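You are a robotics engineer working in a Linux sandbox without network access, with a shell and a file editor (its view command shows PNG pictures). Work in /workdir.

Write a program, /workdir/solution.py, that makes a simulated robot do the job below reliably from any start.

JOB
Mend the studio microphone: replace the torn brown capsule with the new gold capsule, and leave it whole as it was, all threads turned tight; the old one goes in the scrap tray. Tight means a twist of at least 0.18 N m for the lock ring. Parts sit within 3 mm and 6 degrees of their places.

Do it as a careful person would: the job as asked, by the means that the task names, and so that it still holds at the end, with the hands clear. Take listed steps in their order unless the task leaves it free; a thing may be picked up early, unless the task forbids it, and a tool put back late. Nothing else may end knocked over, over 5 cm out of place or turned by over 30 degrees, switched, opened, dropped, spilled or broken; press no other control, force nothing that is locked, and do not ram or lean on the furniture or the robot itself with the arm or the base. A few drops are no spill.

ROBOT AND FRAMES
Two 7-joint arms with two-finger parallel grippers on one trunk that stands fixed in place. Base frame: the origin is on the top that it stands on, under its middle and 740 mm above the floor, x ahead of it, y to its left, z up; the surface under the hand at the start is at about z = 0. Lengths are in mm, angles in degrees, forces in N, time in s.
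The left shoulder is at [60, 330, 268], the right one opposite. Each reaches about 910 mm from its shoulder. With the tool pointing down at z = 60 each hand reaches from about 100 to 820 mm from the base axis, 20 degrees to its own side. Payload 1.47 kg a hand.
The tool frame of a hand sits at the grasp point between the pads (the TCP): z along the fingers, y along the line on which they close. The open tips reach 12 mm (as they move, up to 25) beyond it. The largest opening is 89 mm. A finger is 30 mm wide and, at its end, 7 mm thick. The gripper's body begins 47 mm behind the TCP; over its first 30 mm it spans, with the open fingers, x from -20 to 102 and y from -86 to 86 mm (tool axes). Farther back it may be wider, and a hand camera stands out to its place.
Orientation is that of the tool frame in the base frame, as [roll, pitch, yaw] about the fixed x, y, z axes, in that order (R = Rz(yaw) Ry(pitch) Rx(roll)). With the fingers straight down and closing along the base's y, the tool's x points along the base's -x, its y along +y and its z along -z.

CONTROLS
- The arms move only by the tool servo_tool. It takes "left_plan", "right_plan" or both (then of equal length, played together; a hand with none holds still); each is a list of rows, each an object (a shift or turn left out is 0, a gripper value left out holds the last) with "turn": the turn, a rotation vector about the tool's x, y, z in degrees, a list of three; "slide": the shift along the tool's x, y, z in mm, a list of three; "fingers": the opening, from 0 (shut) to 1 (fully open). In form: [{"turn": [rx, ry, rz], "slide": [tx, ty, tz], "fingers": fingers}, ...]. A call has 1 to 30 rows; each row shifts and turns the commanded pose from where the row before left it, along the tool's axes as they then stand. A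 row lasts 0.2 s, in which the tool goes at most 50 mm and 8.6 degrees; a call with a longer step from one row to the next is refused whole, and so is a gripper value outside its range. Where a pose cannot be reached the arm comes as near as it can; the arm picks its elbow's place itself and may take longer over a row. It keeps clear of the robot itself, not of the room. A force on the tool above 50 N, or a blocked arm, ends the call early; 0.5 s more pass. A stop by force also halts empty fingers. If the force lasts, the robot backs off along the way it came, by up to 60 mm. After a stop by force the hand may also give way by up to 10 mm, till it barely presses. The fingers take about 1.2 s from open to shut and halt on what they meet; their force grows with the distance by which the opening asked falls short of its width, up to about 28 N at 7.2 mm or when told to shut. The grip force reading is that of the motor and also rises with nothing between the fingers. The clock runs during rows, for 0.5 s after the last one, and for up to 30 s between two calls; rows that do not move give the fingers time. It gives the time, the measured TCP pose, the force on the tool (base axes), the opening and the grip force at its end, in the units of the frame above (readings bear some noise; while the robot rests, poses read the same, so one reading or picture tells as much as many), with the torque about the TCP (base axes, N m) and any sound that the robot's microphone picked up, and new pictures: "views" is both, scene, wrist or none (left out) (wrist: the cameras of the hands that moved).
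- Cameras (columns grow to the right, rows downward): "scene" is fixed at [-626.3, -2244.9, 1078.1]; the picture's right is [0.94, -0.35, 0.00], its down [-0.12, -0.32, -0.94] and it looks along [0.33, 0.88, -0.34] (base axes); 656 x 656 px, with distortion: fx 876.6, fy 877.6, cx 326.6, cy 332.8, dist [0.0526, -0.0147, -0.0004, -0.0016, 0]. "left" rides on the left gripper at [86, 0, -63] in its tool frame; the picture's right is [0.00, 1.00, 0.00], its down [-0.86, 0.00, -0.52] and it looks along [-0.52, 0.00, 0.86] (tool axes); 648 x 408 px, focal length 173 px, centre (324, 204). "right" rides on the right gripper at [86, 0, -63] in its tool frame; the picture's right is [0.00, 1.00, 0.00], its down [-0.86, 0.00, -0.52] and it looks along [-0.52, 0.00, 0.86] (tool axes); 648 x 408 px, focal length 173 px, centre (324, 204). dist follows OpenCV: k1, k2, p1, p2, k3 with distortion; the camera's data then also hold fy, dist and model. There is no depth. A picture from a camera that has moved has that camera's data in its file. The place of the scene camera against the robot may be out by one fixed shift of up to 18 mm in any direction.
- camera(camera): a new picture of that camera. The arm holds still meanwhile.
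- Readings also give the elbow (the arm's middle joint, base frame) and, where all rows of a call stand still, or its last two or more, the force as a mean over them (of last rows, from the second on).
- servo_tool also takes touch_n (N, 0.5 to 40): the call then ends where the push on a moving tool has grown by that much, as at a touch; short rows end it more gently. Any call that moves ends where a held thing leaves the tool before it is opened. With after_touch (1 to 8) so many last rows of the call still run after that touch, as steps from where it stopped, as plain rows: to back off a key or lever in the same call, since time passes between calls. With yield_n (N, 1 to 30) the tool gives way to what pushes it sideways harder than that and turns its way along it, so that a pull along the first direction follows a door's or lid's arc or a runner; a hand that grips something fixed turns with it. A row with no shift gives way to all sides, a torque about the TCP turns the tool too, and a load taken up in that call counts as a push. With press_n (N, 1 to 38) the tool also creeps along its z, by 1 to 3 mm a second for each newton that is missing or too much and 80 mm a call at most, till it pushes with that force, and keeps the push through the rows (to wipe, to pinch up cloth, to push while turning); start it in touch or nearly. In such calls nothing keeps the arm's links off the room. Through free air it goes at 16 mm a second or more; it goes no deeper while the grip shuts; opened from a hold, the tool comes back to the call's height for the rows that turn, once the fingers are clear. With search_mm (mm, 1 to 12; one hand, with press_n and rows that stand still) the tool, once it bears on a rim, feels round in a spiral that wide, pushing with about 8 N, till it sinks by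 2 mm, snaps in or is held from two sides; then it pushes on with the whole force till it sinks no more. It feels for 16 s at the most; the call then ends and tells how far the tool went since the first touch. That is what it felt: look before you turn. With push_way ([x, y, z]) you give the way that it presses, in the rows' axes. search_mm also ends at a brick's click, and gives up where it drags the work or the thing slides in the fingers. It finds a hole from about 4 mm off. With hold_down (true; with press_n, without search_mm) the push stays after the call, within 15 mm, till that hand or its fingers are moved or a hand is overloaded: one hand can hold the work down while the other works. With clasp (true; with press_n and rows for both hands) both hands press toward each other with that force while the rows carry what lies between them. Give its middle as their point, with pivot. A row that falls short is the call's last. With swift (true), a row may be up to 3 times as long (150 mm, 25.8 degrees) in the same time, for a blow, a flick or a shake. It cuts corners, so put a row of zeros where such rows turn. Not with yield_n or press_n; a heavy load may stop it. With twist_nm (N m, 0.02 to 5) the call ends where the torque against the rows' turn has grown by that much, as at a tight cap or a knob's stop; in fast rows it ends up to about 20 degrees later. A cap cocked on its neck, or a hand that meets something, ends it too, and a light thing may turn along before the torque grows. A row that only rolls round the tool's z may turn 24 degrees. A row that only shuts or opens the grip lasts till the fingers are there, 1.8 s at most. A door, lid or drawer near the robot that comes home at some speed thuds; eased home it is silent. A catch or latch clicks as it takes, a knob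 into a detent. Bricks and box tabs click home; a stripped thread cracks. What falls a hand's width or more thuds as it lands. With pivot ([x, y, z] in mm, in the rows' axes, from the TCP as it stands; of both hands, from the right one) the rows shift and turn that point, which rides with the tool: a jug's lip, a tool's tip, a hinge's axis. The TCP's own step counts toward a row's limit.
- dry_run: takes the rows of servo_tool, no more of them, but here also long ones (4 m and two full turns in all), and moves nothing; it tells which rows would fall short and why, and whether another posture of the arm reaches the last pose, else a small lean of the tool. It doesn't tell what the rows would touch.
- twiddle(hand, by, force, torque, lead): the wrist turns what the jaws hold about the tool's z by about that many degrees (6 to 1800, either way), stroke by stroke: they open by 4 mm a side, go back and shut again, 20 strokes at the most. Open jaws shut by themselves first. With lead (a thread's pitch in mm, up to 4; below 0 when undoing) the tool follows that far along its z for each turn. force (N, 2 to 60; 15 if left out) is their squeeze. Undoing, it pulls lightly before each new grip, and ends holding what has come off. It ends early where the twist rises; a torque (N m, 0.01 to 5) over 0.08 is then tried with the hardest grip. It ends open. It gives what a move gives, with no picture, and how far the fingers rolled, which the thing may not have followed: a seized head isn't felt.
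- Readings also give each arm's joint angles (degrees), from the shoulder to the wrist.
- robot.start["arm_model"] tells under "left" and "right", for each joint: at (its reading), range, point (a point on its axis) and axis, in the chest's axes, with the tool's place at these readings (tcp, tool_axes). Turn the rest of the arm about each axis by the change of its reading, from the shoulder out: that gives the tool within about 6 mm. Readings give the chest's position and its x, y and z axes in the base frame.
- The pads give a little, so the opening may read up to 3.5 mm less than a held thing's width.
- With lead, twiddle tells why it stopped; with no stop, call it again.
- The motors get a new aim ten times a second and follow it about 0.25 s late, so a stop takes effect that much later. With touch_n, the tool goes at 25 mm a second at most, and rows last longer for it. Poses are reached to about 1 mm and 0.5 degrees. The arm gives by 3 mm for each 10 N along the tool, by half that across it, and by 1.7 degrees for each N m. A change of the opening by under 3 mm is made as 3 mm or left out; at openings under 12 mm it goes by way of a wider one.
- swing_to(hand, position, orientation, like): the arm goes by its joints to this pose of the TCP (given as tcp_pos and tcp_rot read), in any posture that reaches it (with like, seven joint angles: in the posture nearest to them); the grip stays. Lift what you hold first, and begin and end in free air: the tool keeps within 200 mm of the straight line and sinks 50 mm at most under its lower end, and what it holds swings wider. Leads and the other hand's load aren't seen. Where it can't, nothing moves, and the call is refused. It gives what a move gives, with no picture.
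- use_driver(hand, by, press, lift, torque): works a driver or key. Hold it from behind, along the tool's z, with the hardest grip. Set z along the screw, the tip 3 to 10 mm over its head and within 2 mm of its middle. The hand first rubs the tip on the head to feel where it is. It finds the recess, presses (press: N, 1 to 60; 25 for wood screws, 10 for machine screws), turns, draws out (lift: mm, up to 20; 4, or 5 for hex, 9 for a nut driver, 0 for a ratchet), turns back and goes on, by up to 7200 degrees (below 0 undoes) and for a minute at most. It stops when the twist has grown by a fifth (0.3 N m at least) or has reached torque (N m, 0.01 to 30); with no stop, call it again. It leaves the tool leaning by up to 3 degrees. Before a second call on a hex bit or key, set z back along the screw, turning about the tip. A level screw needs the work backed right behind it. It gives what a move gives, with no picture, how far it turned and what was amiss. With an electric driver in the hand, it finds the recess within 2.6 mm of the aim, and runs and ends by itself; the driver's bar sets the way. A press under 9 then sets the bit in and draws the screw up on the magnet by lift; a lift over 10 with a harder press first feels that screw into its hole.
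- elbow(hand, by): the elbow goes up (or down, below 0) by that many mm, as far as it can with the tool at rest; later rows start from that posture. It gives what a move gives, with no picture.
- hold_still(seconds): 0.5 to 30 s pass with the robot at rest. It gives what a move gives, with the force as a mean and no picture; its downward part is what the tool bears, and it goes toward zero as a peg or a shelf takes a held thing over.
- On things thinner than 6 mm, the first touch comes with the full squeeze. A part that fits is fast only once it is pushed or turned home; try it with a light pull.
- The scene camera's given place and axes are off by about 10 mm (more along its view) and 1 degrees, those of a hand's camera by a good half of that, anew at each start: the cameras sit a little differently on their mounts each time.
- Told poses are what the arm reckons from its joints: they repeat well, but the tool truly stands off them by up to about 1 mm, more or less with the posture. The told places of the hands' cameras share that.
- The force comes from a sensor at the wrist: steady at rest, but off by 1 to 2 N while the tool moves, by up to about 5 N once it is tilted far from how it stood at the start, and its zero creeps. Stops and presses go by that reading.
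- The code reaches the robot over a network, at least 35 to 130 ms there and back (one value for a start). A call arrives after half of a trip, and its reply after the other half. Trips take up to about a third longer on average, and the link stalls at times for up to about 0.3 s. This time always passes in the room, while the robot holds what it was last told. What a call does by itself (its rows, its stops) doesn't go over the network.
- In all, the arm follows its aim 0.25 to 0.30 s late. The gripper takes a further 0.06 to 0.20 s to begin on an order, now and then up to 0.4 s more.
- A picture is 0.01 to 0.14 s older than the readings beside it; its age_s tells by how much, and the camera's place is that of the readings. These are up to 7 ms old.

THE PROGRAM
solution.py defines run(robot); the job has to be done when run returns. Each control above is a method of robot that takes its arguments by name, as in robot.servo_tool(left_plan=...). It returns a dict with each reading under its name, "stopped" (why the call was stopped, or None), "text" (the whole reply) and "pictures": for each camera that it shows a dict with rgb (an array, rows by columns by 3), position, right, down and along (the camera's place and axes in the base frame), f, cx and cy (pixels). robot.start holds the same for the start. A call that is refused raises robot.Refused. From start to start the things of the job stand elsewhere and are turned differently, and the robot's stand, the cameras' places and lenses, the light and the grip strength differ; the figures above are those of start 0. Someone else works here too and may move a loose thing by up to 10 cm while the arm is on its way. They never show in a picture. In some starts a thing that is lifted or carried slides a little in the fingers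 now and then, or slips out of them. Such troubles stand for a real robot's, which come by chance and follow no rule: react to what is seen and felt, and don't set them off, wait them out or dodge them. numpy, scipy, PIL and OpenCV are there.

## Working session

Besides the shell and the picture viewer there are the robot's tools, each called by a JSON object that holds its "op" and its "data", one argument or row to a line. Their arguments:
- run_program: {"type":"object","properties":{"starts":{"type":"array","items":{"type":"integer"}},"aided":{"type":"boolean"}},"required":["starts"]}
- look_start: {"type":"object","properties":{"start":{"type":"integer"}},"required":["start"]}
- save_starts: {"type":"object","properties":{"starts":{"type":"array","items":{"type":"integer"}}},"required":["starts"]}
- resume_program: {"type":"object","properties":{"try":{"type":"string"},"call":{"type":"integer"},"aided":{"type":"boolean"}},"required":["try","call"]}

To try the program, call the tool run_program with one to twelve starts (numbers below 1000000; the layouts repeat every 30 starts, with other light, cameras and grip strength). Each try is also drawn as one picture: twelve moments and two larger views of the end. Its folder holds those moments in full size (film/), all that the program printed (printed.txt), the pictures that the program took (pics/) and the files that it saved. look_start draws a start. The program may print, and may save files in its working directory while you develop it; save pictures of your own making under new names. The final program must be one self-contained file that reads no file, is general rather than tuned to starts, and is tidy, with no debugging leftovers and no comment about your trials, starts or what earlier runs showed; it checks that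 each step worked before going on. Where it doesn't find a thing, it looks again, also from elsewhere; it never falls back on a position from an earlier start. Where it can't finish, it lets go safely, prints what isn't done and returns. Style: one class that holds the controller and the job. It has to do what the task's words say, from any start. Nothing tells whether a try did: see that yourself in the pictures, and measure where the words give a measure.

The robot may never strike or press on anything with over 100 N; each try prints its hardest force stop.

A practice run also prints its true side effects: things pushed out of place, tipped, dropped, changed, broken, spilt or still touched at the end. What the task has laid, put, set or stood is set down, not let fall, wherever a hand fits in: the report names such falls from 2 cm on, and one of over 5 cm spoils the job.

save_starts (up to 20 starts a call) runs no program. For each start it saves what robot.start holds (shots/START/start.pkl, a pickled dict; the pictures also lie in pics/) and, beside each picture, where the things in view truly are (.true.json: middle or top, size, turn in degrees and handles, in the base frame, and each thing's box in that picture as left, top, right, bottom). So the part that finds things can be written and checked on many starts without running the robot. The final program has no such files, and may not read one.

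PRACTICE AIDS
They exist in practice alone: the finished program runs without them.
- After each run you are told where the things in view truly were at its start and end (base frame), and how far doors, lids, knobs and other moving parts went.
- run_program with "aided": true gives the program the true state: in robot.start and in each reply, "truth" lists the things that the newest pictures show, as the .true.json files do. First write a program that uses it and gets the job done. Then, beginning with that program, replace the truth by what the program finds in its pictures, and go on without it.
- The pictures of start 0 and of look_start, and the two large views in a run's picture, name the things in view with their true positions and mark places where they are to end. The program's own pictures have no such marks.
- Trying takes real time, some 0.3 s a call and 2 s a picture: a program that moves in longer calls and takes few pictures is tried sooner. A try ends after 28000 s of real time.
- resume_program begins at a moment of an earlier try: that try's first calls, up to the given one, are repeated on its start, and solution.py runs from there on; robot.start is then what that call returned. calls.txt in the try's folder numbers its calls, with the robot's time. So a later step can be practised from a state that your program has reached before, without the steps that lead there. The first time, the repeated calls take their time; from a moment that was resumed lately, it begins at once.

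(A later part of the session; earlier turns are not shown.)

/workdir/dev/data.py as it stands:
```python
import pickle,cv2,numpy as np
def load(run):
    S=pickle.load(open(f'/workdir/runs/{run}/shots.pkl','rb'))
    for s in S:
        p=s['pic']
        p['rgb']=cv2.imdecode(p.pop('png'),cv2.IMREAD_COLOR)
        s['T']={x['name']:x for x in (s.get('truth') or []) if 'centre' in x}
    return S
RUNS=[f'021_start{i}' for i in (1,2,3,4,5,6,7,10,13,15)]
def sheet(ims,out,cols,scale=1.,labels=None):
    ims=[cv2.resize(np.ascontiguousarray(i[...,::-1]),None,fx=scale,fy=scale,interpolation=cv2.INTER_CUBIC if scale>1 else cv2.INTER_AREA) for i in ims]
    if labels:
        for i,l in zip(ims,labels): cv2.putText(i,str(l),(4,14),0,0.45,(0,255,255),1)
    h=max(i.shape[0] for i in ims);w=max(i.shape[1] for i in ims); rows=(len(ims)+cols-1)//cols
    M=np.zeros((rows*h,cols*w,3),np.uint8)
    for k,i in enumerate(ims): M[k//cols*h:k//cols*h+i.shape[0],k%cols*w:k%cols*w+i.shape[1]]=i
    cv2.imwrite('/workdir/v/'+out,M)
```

```bash
cd /workdir && cat src/c_motion.py
```

```text
    # ---------------------------------------------------------------- readings and moves

    def measured(self):
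        """The hand's pose as read, with the yaw counted as far as the wrist is wound."""
        tool = Rotation.from_euler('xyz', self.state['right_tcp_rot'], degrees=True).as_matrix()
        pose = self.pose_of(self.state['right_tcp_pos'], tool @ self.DOWN)
        wound = self.neutral_yaw(pose) - self.state['right_joint angles'][6]
        pose[5] += 360 * round((wound - pose[5]) / 360)
        return pose

    def neutral_yaw(self, xy):
        """The yaw of the hand at this place with the wrist in the middle of its range."""
        dx, dy = xy[:2] - self.SHOULDER
        return np.degrees(np.arctan2(dy, dx)) - 180

    def spans(self, width):
        """Whether the jaws' opening fits something this wide; the pads give a little."""
        return -4 < self.state['right_gripper_width'] - width < 3

    def wrench(self):
        return np.r_[self.state['right_ft_force'], self.state['right_moment']] - self.zero

    def tare(self):
        self.send([{}] * 3, self.aim)
        self.zero = self.zero + self.wrench()

    def send(self, rows, end, **options):
        """Play rows that lead to the pose end; return why they stopped early, if they did."""
        self.calls += 1
        if self.calls > self.MAX_CALLS:
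            raise TimeoutError('the job takes too many moves')
        self.state = self.robot.servo_tool(right_plan=rows, **options)
        stop, text = self.state['stopped'] or '', self.state['text']
        self.heard += ''.join(line for line in text.splitlines() if line.startswith('heard'))
        if "row's line" in stop:
            self.aim = np.r_[end[:2], self.measured()[2], end[3:]]
        elif stop or 'out of reach' in text:
            self.aim = self.measured()
            if 'torque' not in stop and 'left the tool' not in stop:
                raise RuntimeError(stop or 'a pose is out of reach')
        else:
            self.aim = end
        return stop

    def rows(self, path):
        """The rows that lead the hand through a list of poses."""
        rows = []
        for last, pose in zip([self.aim, *path], path):
            tool = self.rotation(last) @ self.DOWN
            turn = Rotation.from_matrix(tool.T @ self.rotation(pose) @ self.DOWN)
            rows.append({'turn': turn.as_rotvec(degrees=True).round(5).tolist(),
                         'slide': ((pose[:3] - last[:3]) @ tool).round(5).tolist()})
        return rows

    def play(self, path, **options):
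        """Send the hand through a list of poses."""
        rows = self.rows(path)
        for first in range(0, len(rows), 30):
            stop = self.send(rows[first:first + 30], path[:first + 30][-1], **options)
            if stop:
                return stop
        return ''

    def move(self, target, step=45, turn=8, rest=0, **options):
        """Go straight to a pose, by step mm and turn degrees a row; True if a guard stopped it."""
        for _ in range(8):
            start = self.aim.copy()
            path = []
            if turn > 8:                        # fast rows may only roll round the tool's z
                start[3:5] = target[3:5]
                path.append(start)
            way = target - start
            count = np.ceil(max(np.linalg.norm(way[:3]) / step, np.linalg.norm(way[3:]) / turn))
            path += list(np.linspace(start, target, max(int(count), 1) + 1)[1:]) + [target] * rest
            stop = self.play(path, **options)
            if 'left the tool' not in stop:
                return bool(stop)
            self.check_hold()
        raise RuntimeError('the part keeps shifting in the jaws')

    def shift(self, dz, **options):
        return self.move(self.aim + [0, 0, dz, 0, 0, 0], **options)

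    def spin(self, yaw):
        if abs(yaw - self.aim[5]) > 0.1:
            self.move(self.at(self.aim, self.aim[2], yaw), turn=23)

    def grip(self, opening):
        self.send([{'fingers': min(opening / 89, 1.0)}], self.aim)

    def settle(self, target, **options):
        """Go to a pose and take out what the arm misses it by."""
        self.move(target, **options)
        for _ in range(3):
            miss = target[:2] - self.measured()[:2]
            if np.abs(miss).max() < 0.45:
                break
            self.move(self.aim + np.r_[0.8 * miss, 0, 0, 0, 0])

    def lower(self, z, step, touch):
        """Go down to this height or until the hand bears on something; True if it does."""
        self.tare()
        bottom = self.aim + [0, 0, z - self.measured()[2], 0, 0, 0]
        for _ in range(8):
            if self.aim[2] <= bottom[2] or not self.move(bottom, step=step, touch_n=touch):
                break
            self.shift(-2, rest=2)
            if self.wrench()[2] > 1.8:
                self.shift(self.measured()[2] - self.aim[2])
                return True
        return False

    def feed(self, dz, count, done):
        """Go on by dz at a time, yielding sideways, until done(force); True if it came to that."""
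        self.tare()
        aside = np.zeros(2)
        for _ in range(count):
            force = self.wrench()[:3]
            aside = 0.7 * aside + 0.25 * force[:2] if abs(force[2]) > 1.5 else np.zeros(2)
            self.move(self.aim + np.r_[aside, dz, 0, 0, 0], rest=2)
            if done(abs(self.wrench()[2])):
                return True
        return False

    def ceiling(self, xy):
        """How high the arm can hold the fingers down over this place."""
        return 130 + (705 - np.linalg.norm(xy[:2] - self.SHOULDER)) / 0.32

    def within_reach(self, xy, z):
        """The nearest place to xy over which the arm reaches this height."""
        way = xy[:2] - self.SHOULDER
        return self.SHOULDER + way * min(1, (705 - 0.32 * (z - 130)) / np.linalg.norm(way))

    def top(self):
        """The height of the microphone with what is on it."""
        return self.MAT_Z + max([self.mic.height] + [part.seat + part.height
                                                     for part in self.parts if part.mounted])

    def safe_height(self):
        """The TCP height that takes the hand, and the part in it, over everything."""
        below = self.TIPS if self.held is None else self.held.grip + self.slid + 9
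        return self.top() + below + 15

    def rise(self, **options):
        """Go straight up toward the safe height; True if a guard stopped the hand."""
        dz = min(self.safe_height(), self.ceiling(self.aim)) - self.aim[2]
        return dz > 1 and self.shift(dz, **options)

    def level(self):
        """Lift a leaning hand clear and point its fingers down."""
        if abs(self.aim[4]) > 5:
            self.shift(60, step=15)
            self.move(self.at(self.aim, self.aim[2] + 30, self.aim[5]))

    def travel(self, target):
        """Go to a pose by way of the safe height."""
        high = max(self.safe_height(), target[2])
        if np.linalg.norm((target - self.aim)[[0, 1, 5]]) > 6:
            self.rise()
            if self.aim[2] < high - 1:
                self.move(self.at(self.within_reach(self.aim, high), high, self.aim[5]))
            if abs(target[5] - self.aim[5]) > 60:
                self.spin(np.clip(target[5], *self.neutral_yaw(self.aim) + [-165, 165]))
            self.move(self.at(self.within_reach(target, high), high, target[5]))
            if np.abs(self.measured() - self.aim).max() > 1.5:
                self.aim = self.measured()
            if target[2] < self.ceiling(target) < high:
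                self.move(self.at(target, self.ceiling(target), target[5]))
        if np.linalg.norm(target - self.aim) > 0.5:
            self.move(target)

    def stow_left_hand(self):
        """Swing the left hand round its shoulder, out of the right one's way."""
        tool = Rotation.from_euler('xyz', self.state['left_tcp_rot'], degrees=True).as_matrix()
        arm = np.r_[self.state['left_tcp_pos'][:2] - self.LEFT_SHOULDER, 0]
        swing = 65 - np.degrees(np.arctan2(arm[1], arm[0]))
        count = int(abs(swing) / 5) + 1
        turn = np.array([0, 0, swing / count])
        slide = Rotation.from_rotvec(turn, degrees=True).apply(arm) - arm
        row = {'turn': (turn @ tool).tolist(), 'slide': (slide @ tool).tolist()}
        self.state = self.robot.servo_tool(left_plan=[row] * count)
        if self.state['stopped']:
            raise RuntimeError(self.state['stopped'])

    # ---------------------------------------------------------------- room for parts and hand

    def obstacles(self, besides):
        """Upright cylinders (x, y, radius, top) round the other things."""
        return np.array([[*thing.pose[:2], np.hypot(*points[:, :2].T).max(),
                          thing.pose[2] + points[:, 2].max()]
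                         for thing in self.things
                         if thing.pose is not None and thing not in (besides, besides.twin)
                         and not (thing.mounted and besides is self.mic)
                         for points, _ in thing.solids]).reshape(-1, 4)

    def room(self, xy, thing):
        """The gap to the other things that a thing would have at this place."""
        others = self.obstacles(thing)
        gaps = np.linalg.norm(others[:, :2] - xy[:2], axis=1) - others[:, 2] - thing.radius
        return gaps.min(initial=np.inf)

    def underside(self, pose, opening):
        """Points on the underside of the hand and its camera at this pose."""
        faces = [(0, 16, opening / 2 + 13, -23), (0, 16, opening / 2 + 48, 18),
                 (-5, 32, 57, 47), (-75, 38, 20, 56), (44, 18, 22, 78), (0, 50, 55, 110)]
        return self.placed(np.vstack([self.grid(half_x, half_y, 8) + [x, 0, z]
                                      for x, half_x, half_y, z in faces]), pose)

    @staticmethod
    def gap(points, obstacles):
        aside = np.linalg.norm(points[:, None, :2] - obstacles[:, :2], axis=-1) - obstacles[:, 2]
        return np.maximum(aside, points[:, 2:] - obstacles[:, 3]).min()

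    def clearance(self, pose, opening, obstacles):
        """The room round the hand at this pose; something may lean just behind the mat."""
        points = self.underside(pose, opening)
        ahead, _, up = ((points - self.mat.pose[:3]) @ self.rotation(self.mat.pose)).T
        return min(self.gap(points, obstacles), (self.MAT_HALF[0] + 25 + up / 3 - ahead).min())

    def best_yaw(self, thing, z, opening, pitch=0.0):
        """The yaw nearest to zero at which the hand gets at a thing with room to spare."""
        yaws = np.arange(-300, 61, 15)
        if thing.lying:                         # the jaws have to close across it
            yaws = thing.pose[5] % 180 - np.array([0, 180, 360])
        yaws = yaws[np.abs(yaws - self.neutral_yaw(thing.pose)) < 168]
        obstacles = self.obstacles(thing)
        return max(yaws, key=lambda yaw: min(
            self.clearance(self.at(thing.pose, z, yaw, pitch), opening, obstacles), 14) - abs(yaw) / 90)

    def can_lean(self, pose):
        """Whether the arm can lean the hand both ways at this pose and above it."""
        path = list(np.linspace(self.aim, pose, 4)[1:])
        path += [pose + [0, 0, dz, 0, 1.1 * pitch, 0] for dz in (0, 60) for pitch in self.TILTS]
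        return 'fall short' not in self.robot.dry_run(right_plan=self.rows(path))['text']

    def parking_place(self, part):
        """A free place on the mat that leaves the hand its way to the new capsule and the tray."""
        obstacles = self.obstacles(part)
        errands = [self.at(self.tray.pose, self.MAT_Z + 35, pitch=30)]
        if not self.new.mounted:
            errands.append(self.holder.pose + [0, 0, self.IN_HOLDER + self.new.grip, 0, 0, 0])
        hands = np.vstack([self.underside(pose, self.new.open) for pose in errands])

        z = self.MAT_Z + part.grip
        stances = [np.zeros(6)]
        if part.lying:                          # the hand will lean there, with the wrist behind it
            stances += [self.at((0, 0), 0, pitch=pitch) for pitch in self.TILTS]
            stances.append(self.at((92, 0), 77, pitch=self.TILTS[1]))

        def merit(xy):
            itself = np.array([[*xy[:2], part.radius, self.MAT_Z + part.height]])
            gaps = [self.clearance(pose, part.open, obstacles) for pose in self.at(xy, z) + stances]
            gap = min(self.room(xy, part), self.gap(hands, itself), *gaps)
            return min(gap, 26) - 0.02 * np.linalg.norm(xy[:2] - self.mic.pose[:2])

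        places = [xy for xy in self.placed(self.grid(*self.MAT_HALF - 36, 20), self.mat.pose)
                  if 240 < np.linalg.norm(xy[:2] - self.SHOULDER) < 660
                  and np.linalg.norm(xy[:2] - self.LEFT_SHOULDER) > 215 and self.neutral_yaw(xy) > -168]
        for xy in sorted(places, key=merit, reverse=True):
            if not part.lying or self.can_lean(self.at(xy, z)):
                return self.at(xy, self.MAT_Z)
        raise RuntimeError(f'there is no room for the {part.name}')
```

```bash
cd /workdir && cat src/d_job.py; cat src/z_dev.py
```

```text
    # ---------------------------------------------------------------- finding things

    def seat(self, part):
        """The pose of a part on the microphone."""
        return self.at(self.mic.pose, self.MAT_Z + part.seat, self.mic.pose[5] * part.keyed)

    def update_mounted(self):
        for part in self.parts:
            if part.mounted:
                part.pose = self.seat(part)

    def find_work(self):
        """Roughly find the mat and the microphone on it, from here or from elsewhere."""
        for lookout in (None, (330, -100), (330, 120), (300, -280)):
            if lookout:
                self.move(self.at(lookout, 400))
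            view = self.look()
            mats = [self.at((340, 60), self.MAT_Z, yaw) for yaw in range(-90, 90, 4)]
            mat = self.search(view, self.mat, mats, self.grid(160, 300, 10), 5)
            mat = self.fit([view], self.mat, mat, [20, 20, 0, 0, 0, 4], (10, 5))
            if self.match(view, self.mat, mat, slack=5)[0] > self.SEEN:
                self.mat.pose = mat
                self.mic.pose = self.spot(self.look(), self.mic)[0]
                if self.mic.pose is not None:
                    return
        raise RuntimeError('the microphone is not to be seen')

    def survey(self):
        """Calibrate the camera on the edges of the mat, and find everything on it."""
        for thing in self.things:
            thing.pose = None
        self.find_work()
        self.update_mounted()
        views = [self.look()]
        self.move(self.at(self.within_reach(self.mic.pose, 340), 340))
        for yaw in (0, -90, -180, -270):
            self.spin(yaw)
            views.append(self.look())
        self.spin(0)
        for side in (-100, 100):
            self.move(self.at(self.within_reach(self.mic.pose[:2] + [40, side], 290), 290))
            views.append(self.look())
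        self.mat.pose = self.fit(views, self.mat, self.mat.pose,
                                 [10, 10, 0, 0, 0, 3, 8, 8, 8, 1, 1, 1], (10, 5, 3, 2))
        if np.median([self.match(view, self.mat, self.mat.pose)[0] for view in views]) < self.SEEN:
            raise RuntimeError('the camera could not be calibrated')
        self.mic.pose = self.fit(views, self.mic, self.mic.pose, [10, 10, 0, 0, 0, 0], (8, 4, 2, 2))
        self.update_mounted()

        for thing in (self.tray, self.holder, self.spare):
            sightings = [self.spot(view, thing)[0] for view in views[1::2] + views[-1:]]
            poses = [self.fit(views, thing, pose, [4, 4, 0, 0, 0, 15])
                     for pose in sightings if pose is not None]
            if poses:                           # some views are blocked, so the best three decide
                thing.pose = max(poses, key=lambda pose: sum(sorted(
                    self.match(view, thing, pose)[0] for view in views)[-3:]))
            elif thing is not self.spare:
                thing.pose = self.find(thing)

    def find(self, thing):
        """See where a thing stands: where it was, elsewhere in view, or from other places.

        If its twin fits the picture better, that gets the pose instead and the step fails.
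        """
        for lookout in (None, (70, 0), (40, -150), (40, 150), (-60, 0), (140, -80), (140, 80)):
            if lookout:
                self.travel(self.at(self.within_reach(self.mic.pose[:2] + lookout, 300), 300))
            view = self.look()
            pose, match = self.sight(view, thing, thing.pose)
            if thing.twin and match < self.SURE:
                twin_pose, twin_match = self.sight(view, thing.twin, pose)
                if twin_match > max(match, 0.55) + 0.1:
                    thing.pose, thing.twin.pose = None, twin_pose
                    raise RuntimeError(f'the {thing.twin.name} is seen, not the {thing.name}')
            if pose is not None:
                return pose
        raise RuntimeError(f'the {thing.name} is not to be seen')

    def hover(self, thing, z, yaw=lambda: 0.0):
        """Bring the hand over a thing, following it if somebody has moved it."""
        for _ in range(6):
            self.travel(self.at(thing.pose, z, yaw()))
            pose = self.find(thing)
            if thing is not self.mic or np.linalg.norm(pose[:2] - thing.pose[:2]) > 1.5:
                thing.pose = pose
                self.update_mounted()
            if np.linalg.norm(pose[:2] - self.aim[:2]) < 2.5:
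                return
        raise RuntimeError(f'the {thing.name} keeps moving')

    def approach(self, thing, gap, yaw):
        """Come down in two stages, with a look after each, until the TCP is gap over a thing."""
        for above in (gap + 40, gap):
            self.hover(thing, self.MAT_Z + thing.height + above, yaw)

    def hover_mic(self, yaw=0.0):
        self.hover(self.mic, self.safe_height(), lambda: yaw)

    def check_hold(self):
        """Make sure that the part is still in the jaws, and see how far it has slid down."""
        part = self.held
        if part is None:
            return
        there = self.spans(part.width)
        if part in (self.foam, self.new):
            view = self.look()
            view.hand = np.zeros(6)
            self.slid = -self.height_error(view, part, self.at((0, 0), -part.grip), -28, 8)[0]
            if part is self.foam:               # the jaws don't shut on it, so look for its blue
                warmth = self.sample(view.tint, self.project(view, self.grid(6, 18, 2)))[:, 1]
                there = np.median(warmth) < -0.18
        if not there:
            raise RuntimeError(f'the {part.name} has slipped out')

    # ---------------------------------------------------------------- handling parts

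    def grasp(self, part, yaw=0.0, pitch=0.0):
        """Go down round a part from above it and close the jaws."""
        self.settle(self.at(part.pose, self.aim[2], yaw, pitch))
        if self.lower(part.pose[2] + part.grip, 5, 5):
            raise RuntimeError(f'the hand met something on its way to the {part.name}')
        self.settle(self.at(part.pose, self.aim[2], yaw, pitch))
        self.grip(part.close)
        self.tare()
        if not self.spans(part.width):
            self.lost = part if part in self.shell else None
            raise RuntimeError(f'the jaws missed the {part.name}')

    def take_hold(self, part):
        self.held, self.slid = part, 0.0
        part.mounted, part.pose = False, None

    def release(self, opening):
        part, self.held = self.held, None
        self.grip(opening)
        return part

    def fetch(self, part):
        """Pick a part up from the mat."""
        z = part.pose[2] + part.grip
        self.rise()
        self.grip(part.open)
        self.approach(part, self.TIPS + 5, lambda: self.best_yaw(part, z, part.open))
        self.grasp(part, self.aim[5])
        self.take_hold(part)
        self.shift(12, step=3)
        self.check_hold()

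    def park(self):
        """Set the held part down on a free place of the mat."""
        self.check_hold()
        place = self.parking_place(self.held)
        z = self.MAT_Z + self.held.grip
        self.travel(self.at(place, z + self.slid + 25))
        self.lower(z - 2, 2, 3)
        part = self.release(self.held.open)
        part.pose = place
        self.shift(80)
        part.pose = self.find(part)

    def speckled_end(self):
        """Whether the fallen screen in the jaws shows its speckled top, not its streaked inside."""
        self.rise()
        view = self.look()
        centre = [-self.screen.height / 2, 0, self.screen.radius - self.held.grip]
        face = np.mgrid[:1, -8:9, -8:9].T[:, :, 0] + centre
        patch = self.sample(view.log, self.project(view, self.placed(face, view.hand)))
        along, across = (np.abs(np.diff(patch, 2, axis=axis)).mean() for axis in (0, 1))
        return along > 0.39 * across

    def stand_up(self, fallen):
        """Lay a fallen part on a free place, take it again with the hand leaning, and tip it up."""
        self.fetch(fallen)
        top_ahead = fallen is self.screen.twin and not self.speckled_end()
        self.park()
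        self.hover(fallen, self.MAT_Z + fallen.height + self.TIPS + 5)
        if fallen is not self.screen.twin:      # the others show their top by their outline
            top_ahead = np.cos(np.radians(fallen.pose[5])) < 0
        first, last = self.TILTS[::-1] if top_ahead else self.TILTS
        self.grasp(fallen, pitch=first)
        self.take_hold(fallen)
        self.shift(45, step=5)
        self.move(self.at(self.aim, self.aim[2], pitch=last))
        self.lower(self.MAT_Z + fallen.grip, 2, 3)
        part = self.release(fallen.open).twin
        part.pose = self.at(self.aim, self.MAT_Z)
        self.level()
        part.pose = self.find(part)

    def take_off(self, part):
        """Lift a part of the shell off the microphone and park it."""
        if not part.mounted:
            return
        if part is self.basket and not self.unlocked:
            self.unscrew()
        self.rise()
        self.grip(part.open)
        self.hover_mic()
        self.grasp(part)
        seated = self.aim.copy()
        self.take_hold(part)
        if part is self.basket:                 # the loose ring clings to its thread at first
            self.unlocked = not self.feed(2, 8, lambda force: force > 12)
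            free = self.unlocked and not self.rise(step=5, touch_n=9) and not self.screen_caught()
        else:
            free = not self.rise(step=5, touch_n=9)
        if not free:
            self.move(seated, step=2.5, touch_n=12)
            self.put_back()
            raise RuntimeError(f'the {part.name} does not come off by itself')
        self.park()

    def screen_caught(self):
        """Whether the inner screen has been drawn up from its seat."""
        error, match = self.height_error(self.look(), self.screen, self.screen.pose, -3, 45)
        return error > 6 and match > self.SEEN

    def put_back(self):
        """Let go of the held part on the microphone."""
        self.release(self.held.open).mounted = True
        self.update_mounted()

    def put_on(self, part):
        """Bring a part of the shell back and let it down onto its seat."""
        if not part.mounted:
            self.fetch(part)
            self.hover_mic()
            self.check_hold()
            rim = self.top() + part.grip + self.slid
            for dx in (0, 2, -2):
                self.settle(self.at(self.mic.pose[:2] + [dx, 0], self.aim[2]))
                self.lower(self.seat(part)[2] + part.grip - 1.5, 2.5, 3.5)
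                if self.measured()[2] < rim - 15:
                    break
                self.move(self.at(self.aim, rim + 20), step=5)
            else:
                raise RuntimeError(f'the {part.name} does not go on')
            self.put_back()
        if part is self.basket:
            self.tighten()
        else:
            self.check_seat(part)

    def check_seat(self, part):
        """See that a part is down on its seat, and nudge it there if it is not."""
        self.hover_mic()
        error, match = self.height_error(self.look(), part, part.pose, -3, 45)
        if match < self.SEEN:
            self.lost = part
            raise RuntimeError(f'the {part.name} is not on the microphone')
        if error > 2:
            touch = self.top() + self.TIPS
            self.move(self.at(part.pose, touch + error + 10))
            self.grip(0)
            self.lower(touch - 4, 2, 4)
            high = self.measured()[2] - touch
            self.shift(15)
            if high > 2.5:
                raise RuntimeError(f'the {part.name} stands {high:.0f} mm too high')

    # ---------------------------------------------------------------- the lock ring

    def reach_ring(self):
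        """Bring the open jaws round the lock ring, by a touch of the palm on the head basket."""
        touch = self.MAT_Z + self.basket.seat + self.basket.height - self.PALM
        self.rise()
        self.grip(self.RING + 14)
        self.hover_mic()
        self.settle(self.at(self.mic.pose, touch + 10), step=20)
        if not self.lower(touch - 5, 1, 2.5) or abs(self.measured()[2] - touch) > 3:
            raise RuntimeError('the head basket is not at its height')
        return self.aim[:3] + [0, 0, 1.5]

    def on_ring(self, centre, yaw):
        """The hand's pose on the ring at some yaw of a stroke, following the thread."""
        return self.at(centre, centre[2] + self.PITCH * (yaw + 270) / 360, yaw)

    def grip_ring(self, centre, yaw):
        self.move(self.on_ring(centre, yaw), turn=23)
        self.tare()
        self.grip(0)
        if not self.spans(self.RING):
            raise RuntimeError('the jaws missed the lock ring')

    def unscrew(self):
        """Turn the ring stroke by stroke, until it follows a light pull."""
        centre = self.reach_ring()
        for stroke in range(10):
            self.grip_ring(centre, -270)
            if stroke == 0:
                self.move(self.on_ring(centre, -260), turn=1)
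            self.move(self.on_ring(centre, 0), turn=15, twist_nm=0.15)
            self.shift(3.5, rest=2)
            self.unlocked = self.wrench()[2] > -2
            self.shift(-3.5)
            self.grip(self.RING + 10)
            if self.unlocked:
                return
            self.undone += self.aim[5] + 270
        raise RuntimeError('the lock ring does not come off')

    def tighten(self):
        """Run the ring down, slowly near the end of its thread, and turn it tight."""
        centre = self.reach_ring()
        self.unlocked = False
        for stroke in range(12):
            self.grip_ring(centre, 0)
            quick = np.clip(self.undone - 130, 0, 270)
            press = [0, 0, -1 if stroke == 0 else 0, 0, 0, 0]
            met = quick > 0 and self.move(self.on_ring(centre, -quick) + press, turn=14, twist_nm=0.15)
            if not met and quick < 270:
                met = self.move(self.on_ring(centre, -270), turn=1.6, twist_nm=0.09)
            for _ in range(30 if met else 0):
                self.move(self.aim - [0, 0, 0, 0, 0, 0.4], rest=2)
                if self.wrench()[5] > self.TIGHT:
                    break
            tight = met and self.wrench()[5] > self.TIGHT
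            self.undone += self.aim[5]
            self.grip(self.RING + 10)
            if tight:
                break
        else:
            raise RuntimeError('the lock ring does not get tight')
        if self.undone > 360:
            self.take_off(self.basket)
            raise RuntimeError('the lock ring jammed on its thread')
        self.rise()
        self.spin(0)

    # ---------------------------------------------------------------- the capsules

    def gauge_slot(self):
        """Find how the capsule, and so its slot, is turned, by its faces as seen from right above."""
        self.move(self.at(self.within_reach(self.mic.pose[:2] + [86, 0], self.aim[2]), self.aim[2]))
        view = self.look()
        patch = np.moveaxis(np.mgrid[-7:7.1:0.25, -14:14.1:0.5, :1], 0, -1)[:, :, 0]

        def sharpness(yaw):
            points = self.placed(patch, self.at(self.mic.pose, self.top() - 6, yaw))
            profile = self.sample(view.log, self.project(view, points)).mean(axis=1)
            return (np.diff(profile, axis=0) ** 2).sum()

        self.mic.pose[5] = max(np.arange(-90, 90, 0.25), key=sharpness)
        self.update_mounted()

    def pull_old(self):
        self.rise()
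        self.grip(self.old.open)
        self.hover_mic()
        self.gauge_slot()
        self.hover_mic(self.mic.pose[5])
        self.grasp(self.old, self.mic.pose[5])
        start, self.heard = self.aim.copy(), ''
        z = self.measured()[2]
        self.feed(1.2, 24, lambda force: 'pop' in self.heard or self.measured()[2] > z + 3)
        if 'pop' not in self.heard and abs(self.wrench()[2]) > 6:
            self.move(start, step=1)
            raise RuntimeError('the torn capsule does not come out')
        self.take_hold(self.old)
        self.shift(12, step=3)
        self.check_hold()

    def tray_litter(self):
        """The share of the tray's floor that something covers."""
        view = self.look()
        floor = self.project(view, self.placed(self.grid(32, 40, 2) + [0, 0, 8], self.tray.pose))
        floor = floor[self.uncovered(self.cover(view, self.tray, self.tray.pose), floor)]
        return np.mean(self.sample(view.tint, floor)[:, 2] < self.RED[0][2]) if len(floor) else 0

    def scrap_old(self):
        """Pull the torn capsule and lay it in the tray, leaning so that it settles on its face."""
        if self.old.mounted:
            self.pull_old()
        if self.held is self.old:
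            low = self.MAT_Z + 35
            self.approach(self.tray, 105, lambda: self.best_yaw(self.tray, low, self.old.open, 30))
            self.check_hold()
            above = self.aim.copy()
            place = self.placed(np.array([8, 0, 0]), self.at(self.tray.pose, 0, above[5]))
            self.move(self.at(place, 110, above[5], 30))
            self.move(self.at(place, low + 25, above[5], 30))
            self.lower(low - 15, 1.5, 2.5)
            self.release(self.old.width + 10)
            self.shift(60)
            self.move(above)
        self.hover(self.tray, 140, lambda: self.aim[5])
        if self.tray_litter() < 0.04:
            raise RuntimeError('the torn capsule is not in the tray')

    def enter_slot(self):
        """Feel the held capsule's blade into its slot."""
        yaw = self.mic.pose[5]
        self.hover_mic(yaw)
        self.check_hold()
        rim = self.top() + self.new.grip + self.slid
        for offset in sorted(self.grid(2.4, 3.6, 1.2)[:, :2], key=np.linalg.norm):
            self.settle(self.at(self.mic.pose[:2] + offset, rim + 4, yaw))
            self.feed(-1.5, 11, lambda force: force > 2)
            if self.measured()[2] < rim - 3.5:
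                return
            self.move(self.at(self.aim, rim + 4, yaw))
        raise RuntimeError('the gold capsule does not find its slot')

    def fit_new(self):
        """Put the gold capsule into its slot and press it home with the fingertips."""
        if self.held is None and not self.new.mounted:
            self.rise()
            self.grip(self.new.open)
            self.approach(self.holder, self.TIPS + 15, lambda: self.holder.pose[5])
            self.new.pose = self.holder.pose + [0, 0, self.IN_HOLDER, 0, 0, 0]
            self.grasp(self.new, self.new.pose[5])
            self.take_hold(self.new)
            self.shift(20, step=3)
        self.heard = ''
        if self.held is self.new:
            self.enter_slot()
            self.put_back()
        above = self.at(self.mic.pose, self.top() + self.TIPS + 7, self.mic.pose[5])
        self.travel(above)
        self.grip(0)
        self.feed(-2, 22, lambda force: 'snap' in self.heard or force > 42)
        self.move(above, step=5)
        if 'snap' not in self.heard:
            raise RuntimeError('the gold capsule does not snap home')

    # ---------------------------------------------------------------- the job

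    def clear_hand(self):
        """After trouble, get the hand clear and park any part of the shell that it holds."""
        self.send([{}] * 5, self.aim)
        try:
            self.check_hold()
        except RuntimeError:
            self.lost, self.held = self.held, None
        if self.held is None:
            self.grip(self.state['right_gripper_width'] + 14)
        if self.mic.pose is not None:
            self.level()
            self.rise(step=8)
        if self.held is not None and self.held.twin:
            self.park()

    def retrieve(self):
        """Look for a part that has got away, and stand up any that has fallen over."""
        if self.lost in self.parts:
            part = self.lost
            part.mounted, part.pose = False, None
            self.hover_mic()
            part.mounted = self.height_error(self.look(), part, self.seat(part), -3, 45)[1] > 0.6
            self.update_mounted()
        self.lost = None
        for part in self.shell:
            if part.twin.pose is not None:
                self.stand_up(part.twin)
            elif part.pose is None and not part.mounted:
                part.pose = self.find(part)

    def let_go(self):
        """Set down what is held and lift the hand clear, as far as that can be done."""
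        self.calls = 0
        with suppress(RuntimeError, TimeoutError, self.robot.Refused):
            self.clear_hand()
            if self.held is not None:
                self.park()

    def attempt(self, step, *arguments):
        for tried in range(self.TRIES):
            try:
                if tried:
                    self.clear_hand()
                    self.retrieve()
                return step(*arguments)
            except (RuntimeError, self.robot.Refused) as trouble:
                if tried == self.TRIES - 1:
                    raise
                print(f'Trying again: {trouble}')

    def run(self):
        steps = [('stow the left hand', self.stow_left_hand), ('find the microphone', self.survey)]
        steps += [(f'take off the {part.name}', self.take_off, part) for part in self.shell]
        steps += [('scrap the torn capsule', self.scrap_old), ('fit the gold one', self.fit_new)]
        steps += [(f'put the {part.name} back', self.put_on, part) for part in self.shell[::-1]]
        try:
            while steps:
                self.attempt(*steps[0][1:])
                steps.pop(0)
            self.shift(40)
            print('The microphone is mended.')
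        except (RuntimeError, TimeoutError, self.robot.Refused) as trouble:
            self.let_go()
            print(f'Stopped: {trouble}. Not done: {"; ".join(step[0] for step in steps)}.')


def run(robot):
    MicrophoneMender(robot).run()


import contextlib, pickle, traceback, sys
np.set_printoptions(precision=1, suppress=True, linewidth=200)
TN = {'gold capsule in its holder': 'new gold capsule', 'microphone': 'studio microphone', 'gold capsule': 'new gold capsule', 'torn capsule': 'torn brown capsule'}
class Tap:
    def __init__(s, r): s.r = r; s.start = r.start; s.Refused = r.Refused; s.shots = []; s.T = {}; s.st = r.start; s.n = 0; s.fresh = {}
    def servo_tool(s, **k):
        s.n += 1; s.st = s.r.servo_tool(**k); stop = s.st['stopped']
        h = [l for l in s.st['text'].splitlines() if l.startswith('heard')]
        if h or (stop and "row's line" not in stop and 'torque' not in stop): print('   !', s.n, s.st['clock'], h, (stop or '')[:90], s.st['right_tcp_pos'], s.st['right_gripper_width'])
        return s.st
    def dry_run(s, **k):
        r = s.r.dry_run(**k); s.n += 1; print('   dry', r['text'][:110].replace('\n', ' ')); return r
    def camera(s, camera):
        s.n += 1; r = s.r.camera(camera=camera); pic = dict(r['pictures'][camera]); pic['png'] = cv2.imencode('.png', pic.pop('rgb'))[1]
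        f = sys._getframe(2); tag = []
        while f and len(tag) < 3:
            if f.f_code.co_name not in ('look', 'wrapped', 'attempt', 'run', '<genexpr>'): tag.append(f.f_code.co_name)
            f = f.f_back
        s.shots.append({'tag': '/'.join(tag[::-1]), 'cam': camera, 'pic': pic, 'n': s.n, 'st': {k: v for k, v in s.st.items() if k not in ('pictures', 'truth', 'arm_model')}, 'truth': r.get('truth')})
        s.fresh = {x['name']: x for x in r.get('truth', []) if 'centre' in x}; s.T.update(s.fresh)
        return r
class Dev(MicrophoneMender):
    def tr(s, thing):
        t = s.robot.fresh.get(TN.get(thing.name, thing.name))
        return '' if not t else f"T{np.array(t['centre'][:2]).astype(int)} z{t['foot_top_z'][0]:.0f} y{t['yaw'] + 90:.0f} t{t['tilt']}"
    def say(s, *a): print(f"{s.state['clock']:.0f} c{s.robot.n} s{len(s.robot.shots) - 1}", *a)
    def attempt(s, step, *a):
        s.say('STEP', step.__name__, a[0].name if a else ''); return super().attempt(step, *a)
    def survey(s):
        super().survey(); s.say('cam', s.camera, 'mat', s.mat.pose, *[f'{t.name} {t.pose}' for t in (s.mic, s.tray, s.holder, s.spare)])
    def spot(s, view, thing, near=None):
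        p, q = super().spot(view, thing, near)
        s.say('spot', thing.name, 'wide' if near is None else 'near', None if p is None else f'{p[[0, 1, 5]]} q{q:.2f}', s.tr(thing)); return p, q
    def best_yaw(s, thing, z, opening, pitch=0.0):
        y = super().best_yaw(thing, z, opening, pitch); s.say('yaw', thing.name, y, 'clear %.0f' % s.clearance(s.at(thing.pose, z, y, pitch), opening, s.obstacles(thing))); return y
    def height_error(s, view, part, pose, a, b):
        r = super().height_error(view, part, pose, a, b); s.say('height', part.name, 'err %.1f q%.2f' % r, s.tr(part), 'tcp', s.measured()[:3]); return r
    def lower(s, z, step, touch):
        r = super().lower(z, step, touch); s.say('lower', round(z, 1), r, s.measured()[:3]); return r
    def feed(s, dz, count, done):
        L = []
        def d(f): L.append(f'{s.measured()[2]:.1f}:{f:.1f}'); return done(f)
        r = super().feed(dz, count, d); s.say('feed', dz, r, *L[-7:]); return r
    def grip(s, w):
        m = s.wrench()[5]; super().grip(w)
        if w < 57 or abs(m) > .1: s.say('grip', w, s.state['right_gripper_width'], 'Mz %.2f' % m, 'undone %.0f' % s.undone, s.measured()[[0, 1, 2, 5]])
    def gauge_slot(s):
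        super().gauge_slot(); s.say('slot yaw %.1f' % s.mic.pose[5], s.tr(s.old))
    def tray_litter(s):
        r = super().tray_litter(); s.say('litter %.2f' % r); return r
    def parking_place(s, part):
        p = super().parking_place(part); s.say('place', p[:2] - s.mic.pose[:2]); return p
def run(robot):
    tap = Tap(robot)
    with open('log.txt', 'w') as f, contextlib.redirect_stdout(f):
        try: m = Dev(tap); m.run(); m.say('END')
        except Exception: print('CRASH', traceback.format_exc()[-900:])
        finally: pickle.dump(tap.shots, open('shots.pkl', 'wb'))
    print(*[l[:200] for l in open('log.txt') if l.startswith(('Trying', 'Stopped', 'The mic', 'CRASH'))], end='')
```

```bash
cd /workdir && ls | head -50; ls -d tries/048* 2>/dev/null | head -20; ls dev; cat dev/resume_head.py dev/r2.py dev/s33200.py | cut -c1-260; cat dev/x2.py dev/w.py
```

```text
__pycache__
build.sh
cams.py
dev
final.py
mont.py
pics
runs
shots
solution.py
src
start0
v
base.py
cal1.py
cal2.py
cams.pkl
data.py
dims.py
dims2.py
dims3.py
e1.py
e10.py
e11.py
e12.py
e13.py
e14.py
e15.py
e16.py
e17.py
e18.py
e19.py
e2.py
e20.py
e21.py
e22.py
e23.py
e3.py
e4.py
e5.py
e6.py
e7.py
e8.py
e9.py
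ed.py
head.py
kin.py
mv.py
off.py
r1.py
r2.py
resume_head.py
s33200.py
show.py
solution_035.py
src_035
src_039
src_048
sum.sh
t1.py
t10.py
t11.py
t12.py
t13.py
t14.py
t15.py
t16.py
t2.py
t3.py
t4.py
t5.py
t6.py
t7.py
t8.py
t9.py
tail.py
v1.py
vis.py
w.py
x1.py
x2.py
x3.py

import re, types
def restored(robot, cls, log, wrap=lambda r: r):
    nums = lambda t: np.array([float(x) for x in t.split()])
    r = robot.camera(camera='right')
    fake = types.SimpleNamespace(start=dict(robot.start, pictures=r['pictures']), Refused=robot.Refused, servo_tool=robot.servo_tool, camera=robot.camera, dry_run=robot.dry_run)
    m = cls(wrap(fake))
    m.camera, m.mat.pose, m.mic.pose, m.tray.pose, m.holder.pose, m.spare.pose = map(nums, re.findall(r'\[(.*?)\]', log))
    return m
def run(robot):
    with open('log.txt', 'w') as f, contextlib.redirect_stdout(f):
        m = restored(robot, Dev, LOG, Tap)
        try:
            setup(m)
            for part in m.shell[::-1][:N]:
                m.attempt(m.put_on, part)
            print('The microphone is mended')
        except Exception: print('CRASH', traceback.format_exc()[-900:])
        finally: pickle.dump(m.robot.shots, open('shots.pkl', 'wb'))
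    print(*[l[:200] for l in open('log.txt') if l.startswith(('Trying', 'Stopped', 'The mic', 'CRASH', 'grain'))], end='')
LOG = '''20 c17 s8 cam [-3.   6.3  8.6  0.5 -0.2 -0.1] mat [305.   80.8  12.    0.    0.   -0.1] microphone [305.   80.4  12.    0.    0.    0. ] scrap tray [ 378.6 -108.1   12.     0.     0.    -0. ] gold capsule in its holder [325.3 210.1  12.    0.    0.   
N = 1
def setup(m):
    m.new.mounted = True; m.update_mounted(); m.unlocked = True; m.undone = 800
    m.foam.pose = m.at((205, 2), 12); m.basket.pose = m.at((203, 141), 12); m.screen.pose = m.at((405, 160), 12)
def lay_down(m, part, flip, yaw, xy=None):
    first, last = m.TILTS if flip else m.TILTS[::-1]
    m.fetch(part); place = m.parking_place(part.twin); z = 12 + part.grip
    m.travel(m.at(place, z + 25)); m.lower(z - 2, 2, 3); m.release(part.open); part.pose = place.copy()
    m.shift(70); m.grasp(part, pitch=first); m.take_hold(part); m.shift(50, step=5)
    m.move(m.at(m.aim, m.aim[2], pitch=last)); m.lower(12 + 29, 2, 3); m.release(part.open + 8); m.level()
    fa = part.twin; fa.pose = place.copy(); m.fetch(fa)
    obstacles = m.obstacles(fa)
    cells = [c for c in m.placed(m.grid(95, 215, 10), m.mat.pose) if 260 < np.linalg.norm(c[:2] - m.SHOULDER) < 640 and np.linalg.norm(c[:2] - m.LEFT_SHOULDER) > 230
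             and m.clearance(m.at(c, 42, yaw), fa.open, obstacles) > 4 and m.room(c, fa) > 15 and abs(yaw - m.neutral_yaw(c)) < 160]
    c = cells[m.rng.integers(len(cells))]
    m.travel(m.at(c, 70, yaw)); m.lower(40, 2, 3); m.release(fa.open); m.rise()
    part.pose = m.at(c[:2] + m.rng.uniform(-25, 25, 2), 12); m.say('LAID', part.name, c, 'yaw', yaw, 'flip', flip)
class Exp(Dev):
    def put_on(s, part):
        if not hasattr(s, 'rng'):
            s.rng = np.random.default_rng(int(abs(s.camera.sum() * 1e4)))
            lay_down(s, s.shell[WHICH(s.rng)], s.rng.random() < .5, s.rng.uniform(-200, 20))
        super().put_on(part)
Dev = Exp
WHICH = lambda rng: [0, 0, 1][rng.integers(3)]
```

```bash
cd /workdir && ls runs | tail -14; d=runs/048_start36254; ls $d; grep -n "" $d/log.txt | sed -n '/put_on inner/,$p' | cut -c1-220 | head -70
```

```text
047_start4127
047_start4154
048_start36000
048_start36031
048_start36062
048_start36095
048_start36127
048_start36158
048_start36189
048_start36220
048_start36254
048_start36287
048_start36320
048_start36351
calls.txt
film
film.png
log.txt
pics
printed.txt
shots.pkl
solution.py
82:370 c252 s28 STEP put_on inner screen
83:372 c254 s28 yaw inner screen 0 clear 29
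84:375 c257 s29 spot inner screen near [403.6 159.1   0. ] q0.83 
85:375 c257 s29 yaw inner screen 0 clear 29
86:376 c259 s30 spot inner screen near None 
87:376 c259 s30 spot inner screen wide [364.  208.3  -0.1] q0.46 
88:376 c259 s30 spot fallen inner screen near [369.9 224.8 121.9] q0.75 
89:Trying again: the fallen inner screen is seen, not the inner screen
90:386 c263 s30 yaw fallen inner screen -58.08938989272029 clear -12
91:389 c266 s31 spot fallen inner screen near [365.4 221.5 120. ] q0.98 
92:389 c266 s31 yaw fallen inner screen -59.99256725461041 clear -12
93:390 c268 s32 spot fallen inner screen near [365.1 221.8 120. ] q0.99 
94:390 c268 s32 yaw fallen inner screen -60.01790127442874 clear -12
95:392 c270 s33 spot fallen inner screen near [365.2 221.6 119.9] q0.99 
96:398 c275 s33 lower 42.0 True [365.  221.1  51.7]
97:Trying again: the hand met something on its way to the fallen inner screen
98:408 c279 s33 yaw fallen inner screen -60.0986095941103 clear -12
99:410 c281 s34 spot fallen inner screen near [365.5 221.4 120.1] q0.98 
100:410 c281 s34 yaw fallen inner screen -59.94082959569093 clear -12
101:411 c283 s35 spot fallen inner screen near [365.6 221.7 120.3] q0.98 
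102:420 c290 s35 lower 42.0 True [365.5 222.4  51.7]
103:Trying again: the hand met something on its way to the fallen inner screen
104:430 c294 s35 yaw fallen inner screen -59.73863545821236 clear -12
105:431 c296 s36 spot fallen inner screen near [365.8 221.8 120. ] q0.98 
106:431 c296 s36 yaw fallen inner screen -60.03250747855307 clear -12
107:433 c298 s37 spot fallen inner screen near [365.6 221.9 120.2] q0.98 
108:443 c306 s37 lower 42.0 True [365.5 222.   51.8]
109:Trying again: the hand met something on its way to the fallen inner screen
110:453 c310 s37 yaw fallen inner screen -59.76740882460497 clear -12
111:454 c312 s38 spot fallen inner screen near [365.7 221.6 120.4] q0.98 
112:454 c312 s38 yaw fallen inner screen -59.61694629037153 clear -12
113:455 c314 s39 spot fallen inner screen near [365.6 221.5 120.4] q0.98 
114:462 c319 s39 lower 42.0 True [365.2 220.8  51.8]
115:Trying again: the hand met something on its way to the fallen inner screen
116:472 c323 s39 yaw fallen inner screen -59.56400518582056 clear -12
117:473 c325 s40 spot fallen inner screen near [365.5 221.8 120.5] q0.98 
118:473 c325 s40 yaw fallen inner screen -59.51006028728966 clear -12
119:475 c327 s41 spot fallen inner screen near [365.8 221.4 120.3] q0.98 
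120:484 c335 s41 lower 42.0 True [365.8 221.2  51.6]
121:Trying again: the hand met something on its way to the fallen inner screen
122:494 c339 s41 yaw fallen inner screen -59.66718888883261 clear -12
123:496 c341 s42 spot fallen inner screen near [365.6 221.5 120.1] q0.99 
124:496 c341 s42 yaw fallen inner screen -59.90359453213706 clear -12
125:497 c343 s43 spot fallen inner screen near [368.7 220.9 121.6] q0.96 
126:497 c343 s43 yaw fallen inner screen -58.37281752703697 clear -12
127:499 c345 s44 spot fallen inner screen near [365.5 221.6 119.9] q0.98 
128:499 c345 s44 yaw fallen inner screen -60.065997621242204 clear -12
129:500 c347 s45 spot fallen inner screen near [365.6 221.4 120.2] q0.98 
130:507 c352 s45 lower 42.0 True [365.3 220.6  51.8]
131:Trying again: the hand met something on its way to the fallen inner screen
132:516 c356 s45 yaw fallen inner screen -59.833307721465275 clear -12
133:518 c358 s46 spot fallen inner screen near [364.9 221.5 120.3] q0.99 
134:518 c358 s46 yaw fallen inner screen -59.70865132920494 clear -12
135:520 c360 s47 spot fallen inner screen near [365.6 220.9 119.9] q0.98 
136:528 c366 s47 lower 42.0 True [365.6 220.7  51.6]
137:Stopped: the hand met something on its way to the fallen inner screen. Not done: put the inner screen back; put the head basket back; put the windscreen back.
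138:536 c369 s47 END
```

```bash
cd /workdir && python3 dev/show.py runs/048_start36254 "[29,30,32,33]" 2 1 ; cat dev/show.py; grep " cam " runs/048_start36254/log.txt; sed -n 255,280p runs/048_start36254/calls.txt | cut -c1-160
```

```text
import sys; sys.path.insert(0,'/workdir/dev')
from data import *
S=load(sys.argv[1]); idx=eval(sys.argv[2]); 
sheet([S[i]['pic']['rgb'] for i in idx],'s.png',int(sys.argv[3]),float(sys.argv[4]),[f"{i} {S[i]['tag']}" for i in idx])
print([(i,s['tag']) for i,s in enumerate(S)])
19 c17 s8 cam [-4.1 -5.   9.8  0.4  0.   0.2] mat [303.9  79.4  12.    0.    0.   -0.1] microphone [303.9  79.4  12.    0.    0.    0.1] scrap tray [ 378.1 -109.5   12.     0.     0.    -0.3] gold capsule in its holder [324.3 209.1  12.    0.    0.   -0.3] empty holder [384.4 278.5  12.    0.    0.   89.7]
255 373.5 s servo_tool
256 374.8 s servo_tool
257 374.9 s camera
258 375.8 s servo_tool
259 375.9 s camera
260 378.7 s servo_tool
261 379.9 s servo_tool
262 384.4 s servo_tool
263 385.6 s servo_tool
264 387.9 s servo_tool
265 389.3 s servo_tool
266 389.4 s camera
267 390.3 s servo_tool
268 390.5 s camera
269 391.6 s servo_tool
270 391.7 s camera
271 392.6 s servo_tool
272 393.9 s servo_tool
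273 396.1 s servo_tool
274 397.4 s servo_tool
275 398.2 s servo_tool
276 399.9 s servo_tool
277 401.5 s servo_tool
278 406.9 s servo_tool
279 408.2 s servo_tool
280 409.6 s servo_toolTraceback (most recent call last):
  File "/workdir/dev/show.py", line 3, in <module>
    S=load(sys.argv[1]); idx=eval(sys.argv[2]);
  File "/workdir/dev/data.py", line 3, in load
    S=pickle.load(open(f'/workdir/runs/{run}/shots.pkl','rb'))
                  ~~~~^^^^^^^^^^^^^^^^^^^^^^^^^^^^^^^^^^^^^^^
FileNotFoundError: [Errno 2] No such file or directory: '/workdir/runs/runs/048_start36254/shots.pkl'
```

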